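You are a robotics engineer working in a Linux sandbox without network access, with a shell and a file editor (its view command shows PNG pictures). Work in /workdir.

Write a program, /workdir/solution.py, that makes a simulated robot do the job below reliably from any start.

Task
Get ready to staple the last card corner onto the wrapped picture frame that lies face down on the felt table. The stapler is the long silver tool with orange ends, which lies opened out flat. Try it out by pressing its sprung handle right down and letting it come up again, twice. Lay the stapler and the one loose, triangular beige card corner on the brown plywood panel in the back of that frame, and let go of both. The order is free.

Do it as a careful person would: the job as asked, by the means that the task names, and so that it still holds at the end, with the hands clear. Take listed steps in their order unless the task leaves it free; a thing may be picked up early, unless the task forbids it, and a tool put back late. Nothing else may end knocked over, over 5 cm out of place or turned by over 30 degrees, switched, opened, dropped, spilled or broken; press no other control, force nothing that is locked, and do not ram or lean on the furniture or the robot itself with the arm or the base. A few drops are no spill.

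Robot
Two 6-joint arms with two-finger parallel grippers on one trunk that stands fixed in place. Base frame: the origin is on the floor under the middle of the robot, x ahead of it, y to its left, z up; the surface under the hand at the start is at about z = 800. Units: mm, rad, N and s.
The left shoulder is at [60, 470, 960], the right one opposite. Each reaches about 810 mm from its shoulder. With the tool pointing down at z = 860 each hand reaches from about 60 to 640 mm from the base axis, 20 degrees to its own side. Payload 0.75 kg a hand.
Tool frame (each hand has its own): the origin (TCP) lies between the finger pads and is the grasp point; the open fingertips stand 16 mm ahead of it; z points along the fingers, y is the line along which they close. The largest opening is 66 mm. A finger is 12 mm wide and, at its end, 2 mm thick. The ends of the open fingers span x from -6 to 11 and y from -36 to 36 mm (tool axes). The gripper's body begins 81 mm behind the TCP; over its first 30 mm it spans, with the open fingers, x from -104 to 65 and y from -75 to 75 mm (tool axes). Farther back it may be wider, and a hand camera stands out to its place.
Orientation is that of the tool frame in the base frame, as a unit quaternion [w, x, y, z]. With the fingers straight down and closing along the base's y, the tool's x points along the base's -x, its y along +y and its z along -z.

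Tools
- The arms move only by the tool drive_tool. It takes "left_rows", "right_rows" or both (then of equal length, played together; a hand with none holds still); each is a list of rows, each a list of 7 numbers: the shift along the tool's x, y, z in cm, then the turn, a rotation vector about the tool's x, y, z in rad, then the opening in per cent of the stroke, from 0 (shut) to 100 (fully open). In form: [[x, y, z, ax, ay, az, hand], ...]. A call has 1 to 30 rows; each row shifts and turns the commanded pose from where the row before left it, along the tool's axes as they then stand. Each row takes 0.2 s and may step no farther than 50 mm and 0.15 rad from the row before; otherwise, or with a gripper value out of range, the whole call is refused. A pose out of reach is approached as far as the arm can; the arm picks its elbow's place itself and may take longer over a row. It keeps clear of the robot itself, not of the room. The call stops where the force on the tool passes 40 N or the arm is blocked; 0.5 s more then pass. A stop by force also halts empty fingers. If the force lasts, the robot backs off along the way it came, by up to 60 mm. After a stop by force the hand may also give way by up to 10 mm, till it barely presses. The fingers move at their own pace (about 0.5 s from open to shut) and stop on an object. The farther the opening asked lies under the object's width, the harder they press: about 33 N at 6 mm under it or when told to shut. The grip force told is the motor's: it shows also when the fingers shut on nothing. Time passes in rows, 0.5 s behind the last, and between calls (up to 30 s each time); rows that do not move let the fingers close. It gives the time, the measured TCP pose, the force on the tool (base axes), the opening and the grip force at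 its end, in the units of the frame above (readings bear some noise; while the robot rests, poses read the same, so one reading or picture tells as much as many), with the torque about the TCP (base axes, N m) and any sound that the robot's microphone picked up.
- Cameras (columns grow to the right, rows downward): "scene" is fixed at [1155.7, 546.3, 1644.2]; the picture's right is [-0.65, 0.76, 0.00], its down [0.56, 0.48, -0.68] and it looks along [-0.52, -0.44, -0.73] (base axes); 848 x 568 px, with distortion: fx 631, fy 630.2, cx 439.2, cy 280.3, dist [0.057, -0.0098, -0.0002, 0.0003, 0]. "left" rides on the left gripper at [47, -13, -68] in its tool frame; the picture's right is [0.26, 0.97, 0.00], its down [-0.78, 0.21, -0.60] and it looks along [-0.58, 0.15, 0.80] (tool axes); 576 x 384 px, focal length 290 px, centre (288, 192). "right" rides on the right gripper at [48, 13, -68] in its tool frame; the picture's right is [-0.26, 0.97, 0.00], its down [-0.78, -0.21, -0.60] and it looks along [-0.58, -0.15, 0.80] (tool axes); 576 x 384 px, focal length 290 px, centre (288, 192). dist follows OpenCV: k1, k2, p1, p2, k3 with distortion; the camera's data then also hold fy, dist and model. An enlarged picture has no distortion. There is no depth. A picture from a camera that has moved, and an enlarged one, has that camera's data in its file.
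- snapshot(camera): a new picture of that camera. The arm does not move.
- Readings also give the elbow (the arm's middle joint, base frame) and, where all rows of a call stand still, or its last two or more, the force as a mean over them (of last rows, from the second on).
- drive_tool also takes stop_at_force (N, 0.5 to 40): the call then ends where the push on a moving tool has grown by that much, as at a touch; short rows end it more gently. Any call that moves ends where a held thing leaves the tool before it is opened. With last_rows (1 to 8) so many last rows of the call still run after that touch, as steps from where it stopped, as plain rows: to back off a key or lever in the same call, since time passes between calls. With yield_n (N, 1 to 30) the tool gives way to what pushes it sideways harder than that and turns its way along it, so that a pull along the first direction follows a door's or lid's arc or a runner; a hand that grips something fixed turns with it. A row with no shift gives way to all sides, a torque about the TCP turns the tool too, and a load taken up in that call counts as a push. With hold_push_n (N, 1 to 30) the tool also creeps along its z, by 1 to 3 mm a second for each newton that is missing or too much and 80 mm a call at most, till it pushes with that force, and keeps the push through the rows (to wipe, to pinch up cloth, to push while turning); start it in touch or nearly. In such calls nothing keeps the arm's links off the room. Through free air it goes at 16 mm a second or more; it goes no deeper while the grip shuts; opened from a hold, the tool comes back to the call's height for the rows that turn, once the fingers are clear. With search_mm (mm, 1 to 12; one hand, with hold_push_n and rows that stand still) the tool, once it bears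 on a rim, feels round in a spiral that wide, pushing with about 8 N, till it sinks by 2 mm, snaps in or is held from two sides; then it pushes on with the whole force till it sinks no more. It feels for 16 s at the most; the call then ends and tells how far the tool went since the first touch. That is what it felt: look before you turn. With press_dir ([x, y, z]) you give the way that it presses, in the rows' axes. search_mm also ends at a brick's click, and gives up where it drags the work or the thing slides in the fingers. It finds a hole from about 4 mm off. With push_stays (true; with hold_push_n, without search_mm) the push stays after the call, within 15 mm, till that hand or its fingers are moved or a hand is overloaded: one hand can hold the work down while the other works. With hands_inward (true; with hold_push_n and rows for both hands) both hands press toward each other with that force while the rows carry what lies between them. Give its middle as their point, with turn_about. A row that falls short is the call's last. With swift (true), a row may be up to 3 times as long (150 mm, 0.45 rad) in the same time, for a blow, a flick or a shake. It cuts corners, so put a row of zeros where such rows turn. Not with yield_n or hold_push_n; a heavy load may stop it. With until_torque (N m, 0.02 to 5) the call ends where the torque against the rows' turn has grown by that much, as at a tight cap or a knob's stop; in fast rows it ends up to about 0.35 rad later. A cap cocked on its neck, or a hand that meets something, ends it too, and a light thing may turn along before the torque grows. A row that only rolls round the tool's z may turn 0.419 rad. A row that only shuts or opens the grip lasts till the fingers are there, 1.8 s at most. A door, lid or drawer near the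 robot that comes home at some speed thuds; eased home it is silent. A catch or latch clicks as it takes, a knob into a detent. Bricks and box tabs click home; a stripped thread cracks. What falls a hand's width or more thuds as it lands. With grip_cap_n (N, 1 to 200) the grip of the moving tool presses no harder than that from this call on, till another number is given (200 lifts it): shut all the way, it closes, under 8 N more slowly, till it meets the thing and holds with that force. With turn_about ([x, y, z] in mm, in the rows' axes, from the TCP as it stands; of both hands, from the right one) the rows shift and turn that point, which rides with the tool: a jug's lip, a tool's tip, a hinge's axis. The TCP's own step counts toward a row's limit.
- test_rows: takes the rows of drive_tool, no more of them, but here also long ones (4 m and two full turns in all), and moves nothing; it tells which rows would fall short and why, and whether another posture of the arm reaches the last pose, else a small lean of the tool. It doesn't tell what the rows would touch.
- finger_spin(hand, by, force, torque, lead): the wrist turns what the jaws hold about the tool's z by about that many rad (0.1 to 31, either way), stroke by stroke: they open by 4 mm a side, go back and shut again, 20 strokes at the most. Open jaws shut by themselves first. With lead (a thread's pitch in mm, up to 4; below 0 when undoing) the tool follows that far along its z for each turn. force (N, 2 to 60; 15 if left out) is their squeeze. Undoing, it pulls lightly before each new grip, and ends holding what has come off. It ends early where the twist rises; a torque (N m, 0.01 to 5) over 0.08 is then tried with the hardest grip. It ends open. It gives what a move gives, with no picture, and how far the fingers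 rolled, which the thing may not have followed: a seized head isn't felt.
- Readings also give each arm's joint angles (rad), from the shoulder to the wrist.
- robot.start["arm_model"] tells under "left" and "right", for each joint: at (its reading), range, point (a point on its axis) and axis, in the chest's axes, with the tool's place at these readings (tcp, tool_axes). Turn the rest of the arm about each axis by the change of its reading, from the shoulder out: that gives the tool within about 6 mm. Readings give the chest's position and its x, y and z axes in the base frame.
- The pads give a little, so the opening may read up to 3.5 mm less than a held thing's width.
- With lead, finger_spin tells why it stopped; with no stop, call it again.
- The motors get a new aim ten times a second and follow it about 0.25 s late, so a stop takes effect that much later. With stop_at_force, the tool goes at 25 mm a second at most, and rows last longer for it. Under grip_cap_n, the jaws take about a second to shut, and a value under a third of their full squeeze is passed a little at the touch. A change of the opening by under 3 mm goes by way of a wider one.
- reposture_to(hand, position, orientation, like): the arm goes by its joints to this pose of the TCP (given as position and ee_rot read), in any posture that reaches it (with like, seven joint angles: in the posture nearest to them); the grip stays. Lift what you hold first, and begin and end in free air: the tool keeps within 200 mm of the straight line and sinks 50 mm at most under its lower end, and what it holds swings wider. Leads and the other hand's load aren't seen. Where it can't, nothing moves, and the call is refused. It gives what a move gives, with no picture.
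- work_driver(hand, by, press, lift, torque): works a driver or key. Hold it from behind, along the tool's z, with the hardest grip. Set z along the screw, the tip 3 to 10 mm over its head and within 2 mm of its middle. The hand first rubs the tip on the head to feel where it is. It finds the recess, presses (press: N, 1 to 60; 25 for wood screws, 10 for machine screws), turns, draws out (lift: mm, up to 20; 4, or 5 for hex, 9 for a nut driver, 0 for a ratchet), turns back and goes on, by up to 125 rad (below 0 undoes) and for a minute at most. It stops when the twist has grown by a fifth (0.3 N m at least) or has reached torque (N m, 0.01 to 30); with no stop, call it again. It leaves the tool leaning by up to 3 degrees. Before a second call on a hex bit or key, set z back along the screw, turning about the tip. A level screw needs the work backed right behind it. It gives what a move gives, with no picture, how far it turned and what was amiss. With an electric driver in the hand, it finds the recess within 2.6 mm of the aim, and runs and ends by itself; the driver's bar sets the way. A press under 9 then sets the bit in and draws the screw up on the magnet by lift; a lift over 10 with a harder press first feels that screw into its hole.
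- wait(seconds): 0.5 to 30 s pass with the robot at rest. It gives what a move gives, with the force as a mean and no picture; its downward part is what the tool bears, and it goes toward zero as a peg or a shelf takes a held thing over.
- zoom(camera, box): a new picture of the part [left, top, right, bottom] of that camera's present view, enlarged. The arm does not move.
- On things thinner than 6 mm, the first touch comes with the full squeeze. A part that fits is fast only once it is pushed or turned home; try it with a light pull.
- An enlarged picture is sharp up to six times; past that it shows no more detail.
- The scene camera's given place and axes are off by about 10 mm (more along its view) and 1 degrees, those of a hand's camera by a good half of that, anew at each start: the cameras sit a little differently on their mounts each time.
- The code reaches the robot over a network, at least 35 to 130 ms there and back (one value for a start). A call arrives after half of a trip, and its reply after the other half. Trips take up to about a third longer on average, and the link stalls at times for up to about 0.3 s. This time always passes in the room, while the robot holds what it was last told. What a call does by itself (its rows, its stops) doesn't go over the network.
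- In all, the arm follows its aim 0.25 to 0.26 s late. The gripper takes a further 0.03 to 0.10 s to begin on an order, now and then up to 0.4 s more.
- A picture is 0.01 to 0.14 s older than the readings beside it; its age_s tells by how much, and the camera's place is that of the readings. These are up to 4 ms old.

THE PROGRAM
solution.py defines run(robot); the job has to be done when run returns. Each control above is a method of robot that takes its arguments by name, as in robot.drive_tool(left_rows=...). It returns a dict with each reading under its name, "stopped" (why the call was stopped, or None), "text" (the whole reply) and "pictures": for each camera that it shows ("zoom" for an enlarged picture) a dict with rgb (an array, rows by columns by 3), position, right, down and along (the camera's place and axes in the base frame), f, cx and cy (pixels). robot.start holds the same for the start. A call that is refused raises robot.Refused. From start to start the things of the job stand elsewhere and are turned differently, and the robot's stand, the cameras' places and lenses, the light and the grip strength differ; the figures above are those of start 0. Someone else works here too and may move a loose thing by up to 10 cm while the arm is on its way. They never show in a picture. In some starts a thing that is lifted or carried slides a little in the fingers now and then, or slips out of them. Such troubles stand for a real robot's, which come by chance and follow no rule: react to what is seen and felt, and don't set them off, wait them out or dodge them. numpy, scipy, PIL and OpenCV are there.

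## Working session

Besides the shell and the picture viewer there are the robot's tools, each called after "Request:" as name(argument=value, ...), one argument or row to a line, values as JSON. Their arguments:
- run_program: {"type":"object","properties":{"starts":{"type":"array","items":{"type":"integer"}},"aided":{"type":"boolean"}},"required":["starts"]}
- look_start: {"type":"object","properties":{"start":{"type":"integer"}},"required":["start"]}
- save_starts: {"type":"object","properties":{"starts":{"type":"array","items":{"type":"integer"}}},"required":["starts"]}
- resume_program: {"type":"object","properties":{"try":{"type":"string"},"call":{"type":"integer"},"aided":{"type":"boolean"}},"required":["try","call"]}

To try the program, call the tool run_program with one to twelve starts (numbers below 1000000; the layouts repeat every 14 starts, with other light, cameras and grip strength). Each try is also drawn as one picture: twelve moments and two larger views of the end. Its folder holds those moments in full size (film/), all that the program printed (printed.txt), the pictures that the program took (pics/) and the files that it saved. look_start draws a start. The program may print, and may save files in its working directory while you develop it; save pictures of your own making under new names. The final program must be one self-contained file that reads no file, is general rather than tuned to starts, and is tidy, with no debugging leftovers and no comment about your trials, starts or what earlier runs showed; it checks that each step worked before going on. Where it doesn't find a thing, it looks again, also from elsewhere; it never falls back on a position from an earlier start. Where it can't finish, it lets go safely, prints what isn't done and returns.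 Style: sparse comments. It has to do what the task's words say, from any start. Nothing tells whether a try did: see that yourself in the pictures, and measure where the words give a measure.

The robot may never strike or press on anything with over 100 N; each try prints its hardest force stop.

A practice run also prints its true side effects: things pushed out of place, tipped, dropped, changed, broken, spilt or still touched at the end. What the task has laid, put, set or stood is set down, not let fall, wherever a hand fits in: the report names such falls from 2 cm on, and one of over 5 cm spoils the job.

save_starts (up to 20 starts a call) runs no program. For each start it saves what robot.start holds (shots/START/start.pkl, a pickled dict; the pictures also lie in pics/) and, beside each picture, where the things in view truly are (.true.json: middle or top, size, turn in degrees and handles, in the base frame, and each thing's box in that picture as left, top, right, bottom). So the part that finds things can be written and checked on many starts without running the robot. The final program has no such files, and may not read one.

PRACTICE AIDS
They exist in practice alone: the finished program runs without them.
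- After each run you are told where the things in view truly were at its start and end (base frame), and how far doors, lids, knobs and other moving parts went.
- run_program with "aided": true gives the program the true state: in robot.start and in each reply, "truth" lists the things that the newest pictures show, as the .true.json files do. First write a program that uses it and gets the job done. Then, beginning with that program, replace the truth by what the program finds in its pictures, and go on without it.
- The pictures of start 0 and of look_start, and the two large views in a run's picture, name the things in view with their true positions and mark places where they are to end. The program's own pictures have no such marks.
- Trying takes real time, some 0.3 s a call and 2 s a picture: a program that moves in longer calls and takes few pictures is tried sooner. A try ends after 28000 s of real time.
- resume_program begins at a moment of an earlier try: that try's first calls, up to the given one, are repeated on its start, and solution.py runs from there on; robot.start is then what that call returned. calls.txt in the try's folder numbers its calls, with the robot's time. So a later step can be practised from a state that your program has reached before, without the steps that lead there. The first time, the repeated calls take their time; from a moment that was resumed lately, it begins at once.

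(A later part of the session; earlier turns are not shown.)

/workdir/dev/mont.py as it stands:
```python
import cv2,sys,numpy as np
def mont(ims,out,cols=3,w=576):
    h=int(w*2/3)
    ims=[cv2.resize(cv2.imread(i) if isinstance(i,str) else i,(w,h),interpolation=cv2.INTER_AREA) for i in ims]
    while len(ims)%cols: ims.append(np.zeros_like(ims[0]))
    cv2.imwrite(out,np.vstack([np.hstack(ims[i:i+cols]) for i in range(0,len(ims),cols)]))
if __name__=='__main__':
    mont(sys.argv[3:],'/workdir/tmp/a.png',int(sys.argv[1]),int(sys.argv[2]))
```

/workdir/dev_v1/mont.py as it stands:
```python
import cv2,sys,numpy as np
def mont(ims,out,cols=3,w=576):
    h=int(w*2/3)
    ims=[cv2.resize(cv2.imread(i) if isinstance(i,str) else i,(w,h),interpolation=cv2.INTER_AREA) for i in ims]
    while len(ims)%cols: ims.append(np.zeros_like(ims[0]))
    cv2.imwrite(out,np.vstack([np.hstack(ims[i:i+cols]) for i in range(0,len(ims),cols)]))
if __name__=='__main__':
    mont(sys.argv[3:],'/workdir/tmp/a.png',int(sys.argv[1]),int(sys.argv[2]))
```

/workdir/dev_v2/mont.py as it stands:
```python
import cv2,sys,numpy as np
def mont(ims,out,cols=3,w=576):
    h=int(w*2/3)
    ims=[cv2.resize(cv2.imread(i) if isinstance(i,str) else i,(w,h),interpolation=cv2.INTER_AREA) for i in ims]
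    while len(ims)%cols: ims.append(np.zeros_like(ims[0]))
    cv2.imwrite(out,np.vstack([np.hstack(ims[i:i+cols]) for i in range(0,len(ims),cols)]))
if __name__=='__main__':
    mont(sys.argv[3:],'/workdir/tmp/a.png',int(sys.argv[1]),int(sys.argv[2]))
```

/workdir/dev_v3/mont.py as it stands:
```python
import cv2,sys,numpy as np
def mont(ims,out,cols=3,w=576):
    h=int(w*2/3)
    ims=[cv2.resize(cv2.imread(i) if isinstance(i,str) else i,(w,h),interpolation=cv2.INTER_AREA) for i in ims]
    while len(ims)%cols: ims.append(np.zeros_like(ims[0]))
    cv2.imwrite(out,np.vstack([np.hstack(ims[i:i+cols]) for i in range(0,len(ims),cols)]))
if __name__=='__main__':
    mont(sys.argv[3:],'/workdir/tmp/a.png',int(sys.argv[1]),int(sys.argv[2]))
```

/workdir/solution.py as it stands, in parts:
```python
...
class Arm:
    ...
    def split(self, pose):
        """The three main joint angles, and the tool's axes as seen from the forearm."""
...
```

```bash
cd /workdir && sed -n 940,1372p solution.py
```

```text
# ---------------------------------------------------------------- the job

class Job:
    CLEAR_Z = TABLE_Z + 100
    MOST_STEPS = 24

    def __init__(self, robot):
        self.robot = robot
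        self.left, self.right = Arm(robot, "left"), Arm(robot, "right")
        self.stapler = Thing("stapler", [STAPLER_UPRIGHT, *STAPLER_ON_SIDE], guess_stapler, 0.38, 200)
        self.card = Thing("card corner", [CARD_FLAT, CARD_ON_EDGE], guess_card, 0.58, 6)
        self.panel, self.clutter, self.scene, self.scene_error = None, None, None, np.zeros(3)
        self.parked, self.held, self.presses = set(), None, 0

    # ------------------------------------------------------------ getting about

    def rise(self, arm):
        if arm.pose.origin[2] < self.CLEAR_Z - 10:
            arm.move(arm.pose.at_height(self.CLEAR_Z))

    def travel(self, arm, goal):
        """Take an empty hand to a pose in free air, with the other arm out of the way."""
        self.park(self.right if arm is self.left else self.left)
        self.parked.discard(arm)
        self.rise(arm)
        arm.opening = Arm.STROKE
        upright = arm.within_reach(Pose(arm.pose.origin, tool_axes(heading_of(arm.pose.axes), 0)))
        arm.move(*([] if can_carry(arm, arm.pose, goal) else [upright]), goal, pace=40)

    def park(self, arm):
        if arm not in self.parked:
            self.rise(arm)
            arm.reposture(Pose(arm.shoulder + [250, 0, 40], tool_axes(0, 0)))
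            self.parked.add(arm)

    # ------------------------------------------------------------ looking

    def overview(self):
        for arm in (self.right, self.left):
            self.park(arm)
        self.scene = self.scene_view(self.robot.snapshot(camera="scene")["pictures"]["scene"])
        return self.scene

    def scene_view(self, picture):
        view = View(picture)
        view.pose = view.pose.shifted(-self.scene_error)
        return view

    def enlarged(self, point, span):
        middle, half = self.scene.project(point), span / 2 * self.scene.scale_at(point) * np.array([1, 2 / 3])
        middle = np.clip(middle, half, self.scene.size - half)
        box = [float(v) for v in (*(middle - half), *(middle + half))]
        return self.scene_view(self.robot.zoom(camera="scene", box=box)["pictures"]["zoom"])

    def panel_in(self, view, guess):
        colours = Colours(view)
        turns = [guess @ lying(0, 0, 0, angle * DEG) for angle in (-6, -3, 0, 3, 6)]
        _, pose, shift = match(view, colours.plywood, colours.tape, [PANEL], turns, 60, detail=60)
        pose = pose.shifted(view.pose.axes[:, :2] @ shift / view.scale_at(pose.origin))
        pose, quality, seen = fit(view, [(PANEL, colours.untaped)], pose, (25, 25, 20, 4, 4, 6), (20, 12, 6, 3, 3))
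        return pose if quality > 0.85 and seen > 0.6 else None

    def calibrate(self, arm, panel):
        """Set the hand camera right by the fingertips and the panel; gives the panel as this arm finds it."""
        heading = arm.outward(panel.origin)
        heading += np.clip(wrap(2 * (panel.yaw - 12 * DEG - heading)) / 2, -20 * DEG, 20 * DEG)
        remoteness = max(np.linalg.norm((panel.origin - arm.shoulder)[:2]) - 880, 0)
        for back, height, aside, least_quality in ((275, 165, 7, 0.84), (250, 190, 25, 0.82),
                                                   (300, 150, -12, 0.78), (260, 200, 7, 0.7)):
            height += remoteness / 2
            pose = Pose(panel.origin - back * ahead(heading) + height * UP, tool_axes(heading, 5 * DEG))
            for _ in range(4):
                origin = arm.within_reach(pose).origin
                slant = np.arctan2(np.linalg.norm((panel.origin - origin)[:2]) - 150, height)
                facing = bearing(panel.origin - origin) - arm.side * aside * DEG
                pose = Pose(origin, tool_axes(facing, slant - 30 * DEG))
            self.travel(arm, pose)
            if not arm.calibrated:
                arm.calibrate(least_quality)
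            seen = arm.calibrated and self.panel_in(arm.view(), panel)
            if seen:
                return arm.true_up(seen, panel.yaw)
        raise Trouble(f"the {arm.name} hand's camera does not show the panel")

    def find_panel(self):
        view = self.overview()
        colours = Colours(view)
        value, pose = guess_panel(view, colours)
        pose = fit(view, [(PANEL, colours.untaped)], pose, (15, 15, 3, 1, 1, 4), (8, 5, 3, 3))[0]
        if value < 0.3:
            raise Trouble("the plywood panel is not in sight")
        self.panel = self.calibrate(self.left, lying(*pose.origin[:2], PANEL_Z, pose.yaw))
        self.scene_error = (pose.origin - self.panel.origin) * [1, 1, 0]

    def surroundings(self, thing):
        other = self.card if thing is self.stapler else self.stapler
        return [self.panel.apply(FRAME)] + ([other.solid] if other.pose else [])

    def recognise(self, thing, view, expected=(), allowance=0.0):
        """Take the thing's pose from a picture, if it shows there. Once handled, it may have tipped over."""
        colours, supports = Colours(view), self.surroundings(thing)
        best = (thing.rating - allowance, None, None)
        for form in thing.forms if thing.handled else [thing.form]:
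            guesses = list(expected if form is thing.form else []) + thing.guess(view, colours, form, supports)
            for guess in distinct(guesses, 8):
                rating, pose = refine(view, colours, form, guess, supports)
                if not self.is_fixed(thing, form, pose):
                    best = max(best, (rating * thing.credit(form, pose), form, pose), key=first)
            if best[0] > thing.rating + 0.25:
                break
        if best[1]:
            _, thing.form, thing.pose = best
        return bool(best[1])

    def is_fixed(self, thing, form, pose):
        """Whether this is one of the card corners that are stapled to the frame already."""
        from_corner = np.abs(self.panel.local(pose.apply(form.middle))) - FRAME.max(0) + 14
        return thing is self.card and np.linalg.norm(from_corner[:2]) < 30

    def sightings(self, thing):
        """Set the thing's pose to where it may lie: where it was last, then by one camera after another."""
        yield thing.pose is not None
        view = self.overview()
        guesses = thing.guess(view, Colours(view), thing.form, self.surroundings(thing))
        for guess in thing.trail[::4] + guesses:
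            if not self.is_fixed(thing, thing.form, guess):
                yield self.recognise(thing, self.enlarged(guess.origin, 330), [guess, *thing.trail])
        for arm, angle, radius in ((self.left, -45, 380), (self.left, -15, 480), (self.left, -55, 500),
                                   (self.left, 0, 300), (self.right, 35, 400)):
            station = arm.shoulder + radius * ahead(angle * DEG)
            self.travel(arm, Pose([*station[:2], TABLE_Z + 230], tool_axes(angle * DEG, 5 * DEG)))
            yield self.recognise(thing, arm.view(), thing.trail, 0.04)

    def inspect(self, arm, thing, heading):
        """Look closely at where the thing should be, and take its pose from that if it is seen."""
        for _ in range(3):
            vantage, expected = arm.vantage(thing.solid, heading), thing.middle
            if not vantage:
                return False
            if not arm.offsets.any():
                self.calibrate(arm, self.panel)
            self.travel(arm, vantage)
            if not self.recognise(thing, arm.view(), [thing.pose, *thing.trail]):
                return False
            if np.linalg.norm(thing.middle - expected) < 25:
                return True
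        return False

    def locate(self, thing):
        """Find the thing; gives the arm whose camera has it in view."""
        believed = thing.form, thing.pose
        for _ in filter(None, self.sightings(thing)):
            left, right = (np.linalg.norm((thing.middle - arm.shoulder)[:2]) for arm in (self.left, self.right))
            arm = self.left if left < max(720, right) else self.right
            if self.inspect(arm, thing, arm.outward(thing.middle)):
                thing.trail, thing.handled = [thing.pose], False
                return arm
        thing.form, thing.pose = believed
        raise Trouble(f"the {thing.name} is nowhere to be seen")

    def confirm(self, arm, thing, doubt):
        """From close by, make sure that the thing still lies there, and mend its pose by about doubt mm."""
        view = arm.view()
        parts = thing.form.coloured(Colours(view))
        value, pose = search(view, parts, thing.pose, 6 + doubt, doubt, 3)
        pose, quality, _ = fit(view, parts, pose, (4, 4, 0.5 + doubt / 4, 0.7, 0.7, 2), (12, 6, 3, 3))
        main_part = search(view, parts[:1], pose, 3, 0, 0)[0]
        if (2 * value + quality) / 3 < thing.rating - 0.13 or main_part < 0.3:
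            raise Trouble(f"the {thing.name} is not where it was")
        thing.pose = pose.turned(rot_z(pose.yaw - thing.pose.yaw) @ thing.pose.axes @ pose.axes.T,
                                 pose.apply(parts[0][0].mean(0)))

    def seen_in_hand(self, arm, thing, grasp):
        """The grasp as the hand's camera now shows it, or None."""
        view, tool, fits = arm.view(), arm.pose, []
        parts = thing.form.coloured(Colours(view))
        for angle in (0, -9, 9, -18, 18):
            guess = (tool @ grasp.inverse()).turned(turn(tool.axes[:, 1] * angle * DEG), tool.origin)
            pose, quality, _ = fit(view, parts, guess, (4, 3, 4, 2, 3, 2), (24, 12, 6, 3, 3))
            fits.append((quality - abs(angle) / 100, pose))
        quality, pose = max(fits, key=first)
        return pose.inverse() @ tool if quality > 0.2 else None

    # ------------------------------------------------------------ handling

    def stroke(self, arm):
        """Press the cap under the fingertips until more force sinks it no farther, and come up again."""
        start, aim = arm.reading, arm.aim
        top = self.stapler.pose.apply(CAP_TOP)[2]
        gap, depths = arm.pose.apply(FINGERTIP)[2] - top, []

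        def push(*stages):
            arm.drive([arm.bearing_down(start, aim, gap + sink, force) for sink, force in stages])

        push((-3, 0), (0, 0), (2, 2), (4, 5), (6, 8))
        for force in (11, 14, 17, 20):
            push(*[(8, force)] * 3)
            depths.append(top - arm.pose.apply(FINGERTIP)[2])
            bottomed = len(depths) > 1 and depths[-1] - depths[-2] < 0.7 and depths[-1] > 4.5
            if bottomed or depths[-1] > 15:
                break
        push((7, 8), (6, 3))
        arm.shift(start.origin - arm.reading.origin, free=False, pace=5, like=aim)
        if not bottomed or depths[-1] > 15:
            raise Trouble("the stapler's handle did not go right down")

    def try_stapler(self, arm, axes):
        stapler = self.stapler

        def over_cap(height):
            return stapler.pose.apply(CAP_TOP) + height * UP - axes @ FINGERTIP

        arm.opening = 5
        arm.move(Pose(over_cap(28) - 8 * ahead(heading_of(axes)), axes))
        self.confirm(arm, stapler, 3)
        arm.nudge(over_cap(9), 3)
        self.confirm(arm, stapler, 0)
        while self.presses < 2:
            arm.nudge(over_cap(9), 1.8)
            self.stroke(arm)
            self.presses += 1
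            self.confirm(arm, stapler, 0)

    def holds(self, arm, thing):
        return -6 < arm.width - thing.form.width < 5

    def pick(self, arm, thing, grasp):
        """Close the fingers on the thing; gives the grasp that came of it."""
        arm.opening = thing.opening
        arm.move(before(thing.pose @ grasp))
        self.confirm(arm, thing, 9)
        tool, thing.trail, thing.handled = thing.pose @ grasp, [thing.pose], True
        arm.go(tool.shifted(28 * UP), pace=12, tolerance=2.5)
        arm.move(tool, pace=10)
        if np.linalg.norm(tool.origin - arm.pose.origin) > 2.5:
            arm.shift(np.clip(tool.origin - arm.pose.origin, -6, 6))
        if np.linalg.norm(tool.origin - arm.pose.origin) > 7:
            raise Trouble(f"the fingers did not get down beside the {thing.name}")
        self.held = arm, thing
        arm.grip(0, grip_cap_n=thing.squeeze)
        if not self.holds(arm, thing):
            self.let_go(arm)
            raise Trouble(f"the fingers missed the {thing.name}")
        return Pose([*grasp.origin[:2], thing.pose.local(arm.pose.origin)[2]], thing.pose.axes.T @ arm.pose.axes)

    def carry(self, arm, thing, grasp, route):
        """Carry the thing along the route; short of the frame, see whether it has sagged in the fingers."""
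        foot, frame = grasp.local(thing.form.foot), self.panel.apply(FRAME)
        seen = self.seen_in_hand(arm, thing, grasp)
        arm.move(arm.pose.at_height(max(route[0].origin[2], arm.pose.origin[2] + 15)), pace=10)
        approach = list(itertools.takewhile(lambda pose: clearance(pose.apply(foot) * [1, 1, 0], frame) > 30, route))
        if approach:
            arm.trace(approach)
        if len(approach) < len(route) and self.holds(arm, thing):
            now = seen and self.seen_in_hand(arm, thing, seen)
            lowest = [arm.pose.apply(g.local(thing.form.foot))[:, 2].min() for g in ((seen, now) if now else [grasp])]
            raised = np.clip(lowest[0] - lowest[-1], 0, 20) * UP
            arm.nudge(arm.pose.at_height(route[len(approach)].origin[2]).origin + raised, 4)
            arm.trace([pose.shifted(raised) for pose in route[len(approach):]])
        if not self.holds(arm, thing):
            raise Trouble(f"the {thing.name} slipped out of the fingers")
        arm.nudge(route[-1].at_height(arm.pose.origin[2]).origin, 3)

    def set_down(self, arm, thing):
        """Lower the hand until something bears what it holds, and let go.

        The higher over the table or the frame the hand sticks, the longer it is tried before that is believed."""
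        over_frame = clearance(arm.pose.origin[None] * [1, 1, 0], self.panel.apply(FRAME)) < 0
        resting, stalls = (PANEL_Z if over_frame else TABLE_Z) + GRIP_HEIGHT, 0
        for _ in range(16):
            height = arm.pose.origin[2]
            is_high = height > resting + 13
            if stalls >= (4 if is_high else 2 if height > resting + 1 else 1) or arm.width < 0.6 * thing.form.width:
                break
            try:
                arm.shift(-(9 + 7 * stalls * is_high) * UP, free=False, pace=4)
                stalls = stalls + 1 if height - arm.pose.origin[2] < 4.5 else 0
            except Trouble:
                if is_high:
                    self.draw_back(arm)
                else:
                    stalls += 1
        self.let_go(arm)

    def draw_back(self, arm):
        """Bend the arm a little: at full stretch its joints' friction reads as a great force."""
        with contextlib.suppress(self.robot.Refused):
            arm.reposture(arm.aim.shifted(-8 * ahead(arm.outward(arm.aim.origin)) - 8 * UP), like=arm.posture)

    def let_go(self, arm):
        arm.grip(min(arm.width + 14, Arm.STROKE))
        self.held = None
        arm.move(arm.pose.shifted(35 * UP), pace=10)

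    def transfer(self, arm, thing, grasp, place, route):
        actual, thing.setbacks = self.pick(arm, thing, grasp), 0
        route = [arm.within_reach(pose @ grasp.inverse() @ actual) for pose in route]
        try:
            self.carry(arm, thing, actual, route)
            arm.move((place @ actual).shifted(4 * UP), pace=8)
        finally:
            reached = np.argmin([np.abs((pose.inverse() @ arm.pose).apply(100 * np.eye(3)) - 100 * np.eye(3)).max()
                                 for pose in route])
            passed = [pose @ actual.inverse() for pose in route[reached::-1][:9]]
            thing.trail = [thing.form.settled(pose, self.surroundings(thing)) for pose in passed]
            thing.pose = thing.trail[0 if self.holds(arm, thing) else len(passed) // 2]
        self.set_down(arm, thing)
        thing.trail = thing.trail[:1]

    # ------------------------------------------------------------ the order of work

    def lies_on_panel(self, thing):
        over_edge = np.abs(self.panel.local(thing.pose.apply(thing.form.foot))[:, :2]) - PANEL_HALF
        return over_edge.max() < thing.leeway and is_level(thing.pose) and thing.pose.origin[2] < PANEL_Z + 15

    def best_place(self, form, neighbours):
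        return panel_place(self.left, form, grasp_at(form.holds[0], LONG_LEAN), self.panel, neighbours)

    def plan(self, thing):
        """The next move of this thing, onto the panel if that can be: (arm, grasp, place)."""
        obstacles = self.surroundings(thing)
        neighbours = obstacles[1:]
        is_crowded = any(clearance(thing.pose.apply(thing.form.foot), solid) < 70 for solid in neighbours)
        may_wait = is_crowded and thing.setbacks <= 2
        if thing is self.card and not self.stapler.laid:
            reserved = self.best_place(STAPLER_UPRIGHT, [])[1]
            neighbours += [reserved.apply(STAPLER_UPRIGHT.solid)] if reserved else []
        attainable = max(self.best_place(thing.form, neighbours)[0], -17)
        thing.leeway = 8 - min(attainable, 0)

        def deliver(margin):
            if thing is self.stapler and self.presses < 2:
                return None
            return delivery(self.left, thing, self.panel, obstacles, neighbours, min(margin, attainable - 3))

        def stage(arm):
            thing.staged = True
            return staging(arm, self.left, thing, obstacles, self.clutter)

        for hemmed_in in (False,) if may_wait else (False, True):
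            thing.hemmed_in = hemmed_in
            plan = deliver(-2 if thing.staged else 7) or stage(self.left) or deliver(-2)
            if not plan and not may_wait:
                plan = stage(self.right)
            if plan:
                return plan
        thing.setbacks += 1
        raise Trouble(f"the {thing.name} cannot be taken as things lie")

    def advance(self, thing):
        """Look at the thing and do the next step with it."""
        seen_by = self.locate(thing)
        if thing is self.stapler and self.presses < 2:
            axes = pressing(seen_by, thing.pose)
            if axes is not None and thing.form is STAPLER_UPRIGHT and is_level(thing.pose):
                return self.try_stapler(seen_by, axes)
        elif self.lies_on_panel(thing):
            thing.laid = True
            return
        arm, grasp, place = self.plan(thing)
        route = carrying(arm, thing, grasp, place, self.surroundings(thing), self.clutter)
        heading, planned = heading_of((thing.pose @ grasp).axes), thing.solid
        if arm is not seen_by or abs(wrap(heading - heading_of(arm.pose.axes))) > 25 * DEG:
            self.inspect(arm, thing, heading)
        if np.abs(thing.solid - planned).max() > 20:
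            raise Trouble(f"the {thing.name} is not where it was")
        self.transfer(arm, thing, grasp, place, route)

    def survey(self):
        """Find the panel, the two things and what else lies on the table."""
        if not self.panel:
            self.find_panel()
        for thing in (self.card, self.stapler):
            any(self.sightings(thing))
        self.clutter = Clutter(self.scene, [thing.solid for thing in (self.card, self.stapler) if thing.pose])

    def empty_hand(self):
        if self.held:
            self.set_down(*self.held)

    def last_look(self):
        """With the hands clear, see that both things still lie on the panel; in doubt, look closely."""
        self.overview()
        view = self.enlarged((self.stapler.middle + self.card.middle) / 2, 330)
        for thing in (self.stapler, self.card):
            was = thing.pose
            if not self.recognise(thing, view, [was]) or np.linalg.norm(thing.pose.origin - was.origin) > 15:
                thing.pose, thing.trail, thing.laid = was, [was], False
                self.advance(thing)
        return self.stapler.laid and self.card.laid

    def step(self):
        """Do what comes next; tells whether all is done."""
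        self.empty_hand()
        if not self.clutter:
            self.survey()
        waiting = [thing for thing in (self.stapler, self.card) if not thing.laid]
        if not waiting:
            return self.last_look()
        thing = min(waiting, key=lambda t: t.setbacks // 2)
        thing.setbacks += 1
        self.advance(thing)
        thing.setbacks = 0
        return False

    def work(self):
        for _ in range(self.MOST_STEPS):
            try:
                if self.step():
                    return
            except (Trouble, self.robot.Refused, ValueError, cv2.error) as trouble:
                print(f"Looking again, since {trouble}.")

    def finish(self):
        """Leave both hands empty and clear of the table, and tell what is not done."""
        for action in (self.empty_hand, lambda: self.park(self.left), lambda: self.park(self.right)):
            try:
                action()
            except (Trouble, self.robot.Refused) as trouble:
                print(f"While clearing the hands: {trouble}.")
        if self.presses < 2:
            print(f"Not done: the stapler's handle was pressed {self.presses} of 2 times.")
        for thing in (self.stapler, self.card):
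            if not thing.laid:
                print(f"Not done: the {thing.name} was not seen lying on the panel.")


def run(robot):
    job = Job(robot)
    try:
        job.work()
    finally:
        job.finish()
```

```bash
cd /workdir && files=""; for s in $(seq 2013 2024); do files="$files $(ls runs/028_start$s/pics/*_zoom.png | tail -1)"; done; python3 dev/mont.py 4 440 $files
python3 - <<'E'
import re
for s in range(2013,2025):
    L=[l.split() for l in open(f'/workdir/runs/028_start{s}/calls.txt')]
    t=[float(l[1]) for l in L]; k=[l[3] for l in L]
    # groups of >=5 drive calls with short (force step) calls in them
    i=0; out=[]
    while i<len(L):
        j=i
        while j<len(L) and k[j]=='drive_tool': j+=1
        d=[round(t[m]-t[m-1],1) for m in range(i,j)]
        if sum(x<=1.35 for x in d)>=3 and t[i]<130: out.append((t[i],d))
        i=max(j,i+1)
    print(s,out)
E
md5sum solution.py runs/028_start2023/solution.py; grep -l "Not done" runs/028_*/printed.txt; grep -nE "open\(|imwrite|pickle|truth|DEV" solution.py
```

```text
2013 [(46.9, [1.7, 1.6, 1.2, 1.2, 1.0, 2.2]), (55.9, [1.7, 1.6, 1.6, 1.2, 1.2, 1.0, 2.2])]
2014 [(29.7, [1.7, 1.2, 1.2, 1.0, 2.2]), (37.1, [1.7, 1.6, 1.2, 1.2, 1.0, 2.2])]
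2015 [(28.9, [1.7, 1.2, 1.3, 0.9, 2.2]), (36.3, [1.7, 1.6, 1.2, 1.2, 0.9, 2.2])]
2016 [(30.0, [1.7, 1.6, 1.2, 1.2, 1.0, 2.1]), (38.9, [1.7, 1.6, 1.6, 1.1, 1.3, 1.0, 2.2])]
2017 [(30.7, [1.8, 1.5, 1.2, 1.2, 0.9, 2.2]), (39.5, [1.7, 1.1, 1.2, 1.0, 2.1])]
2018 [(31.6, [1.7, 1.1, 1.2, 0.9, 2.2]), (38.8, [1.8, 1.1, 1.2, 1.1, 2.2])]
2019 [(40.7, [1.8, 1.2, 1.2, 1.0, 2.5]), (48.5, [1.8, 1.6, 1.2, 1.2, 1.1, 2.4])]
2020 [(35.1, [1.7, 1.2, 1.2, 1.0, 2.2]), (42.5, [1.7, 1.6, 1.2, 1.2, 1.1, 2.2])]
2021 [(30.8, [1.8, 1.7, 1.2, 1.3, 1.0, 2.5]), (40.5, [1.8, 1.7, 1.3, 1.3, 1.0, 2.3])]
2022 [(79.1, [1.8, 1.2, 1.3, 1.0, 2.3]), (86.8, [1.8, 1.3, 1.2, 1.0, 2.5])]
2023 [(31.6, [1.7, 1.6, 1.7, 1.2, 1.2, 1.1, 2.4]), (42.8, [1.9, 1.6, 1.2, 1.3, 1.0, 2.4])]
2024 [(32.0, [1.8, 1.2, 1.2, 1.0, 2.2]), (39.5, [1.8, 1.6, 1.7, 1.6, 1.3, 1.2, 1.0, 2.2])]
0029b3c9168791cf85273ea36f23d399  solution.py
0029b3c9168791cf85273ea36f23d399  runs/028_start2023/solution.py
```

View /workdir/tmp/a.png

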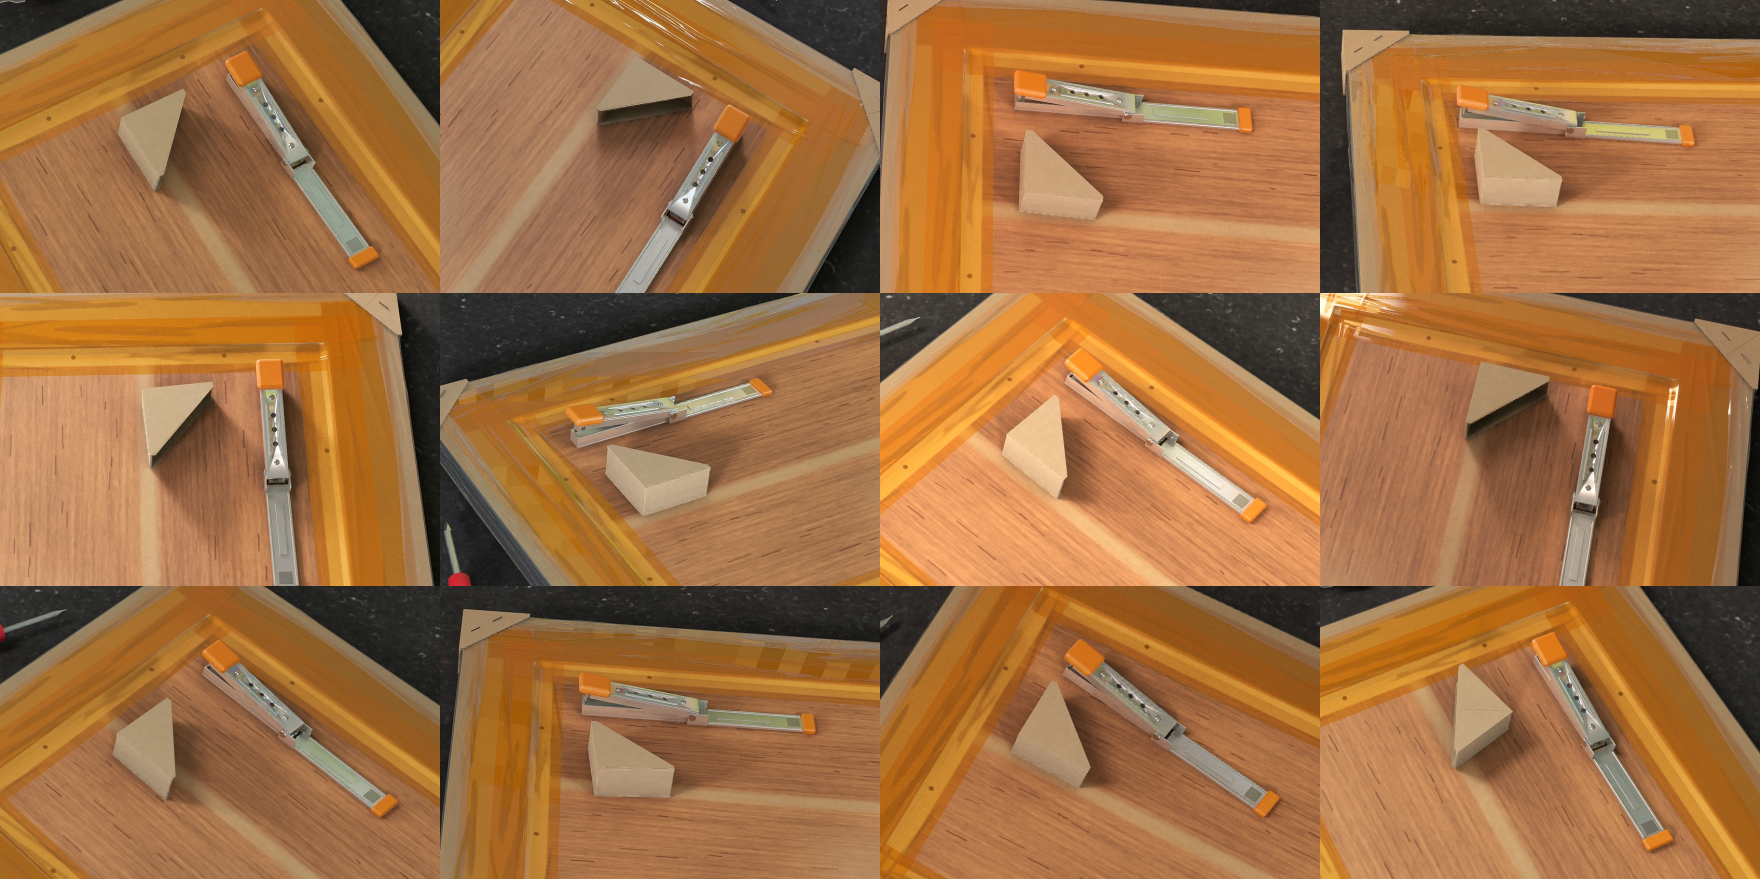

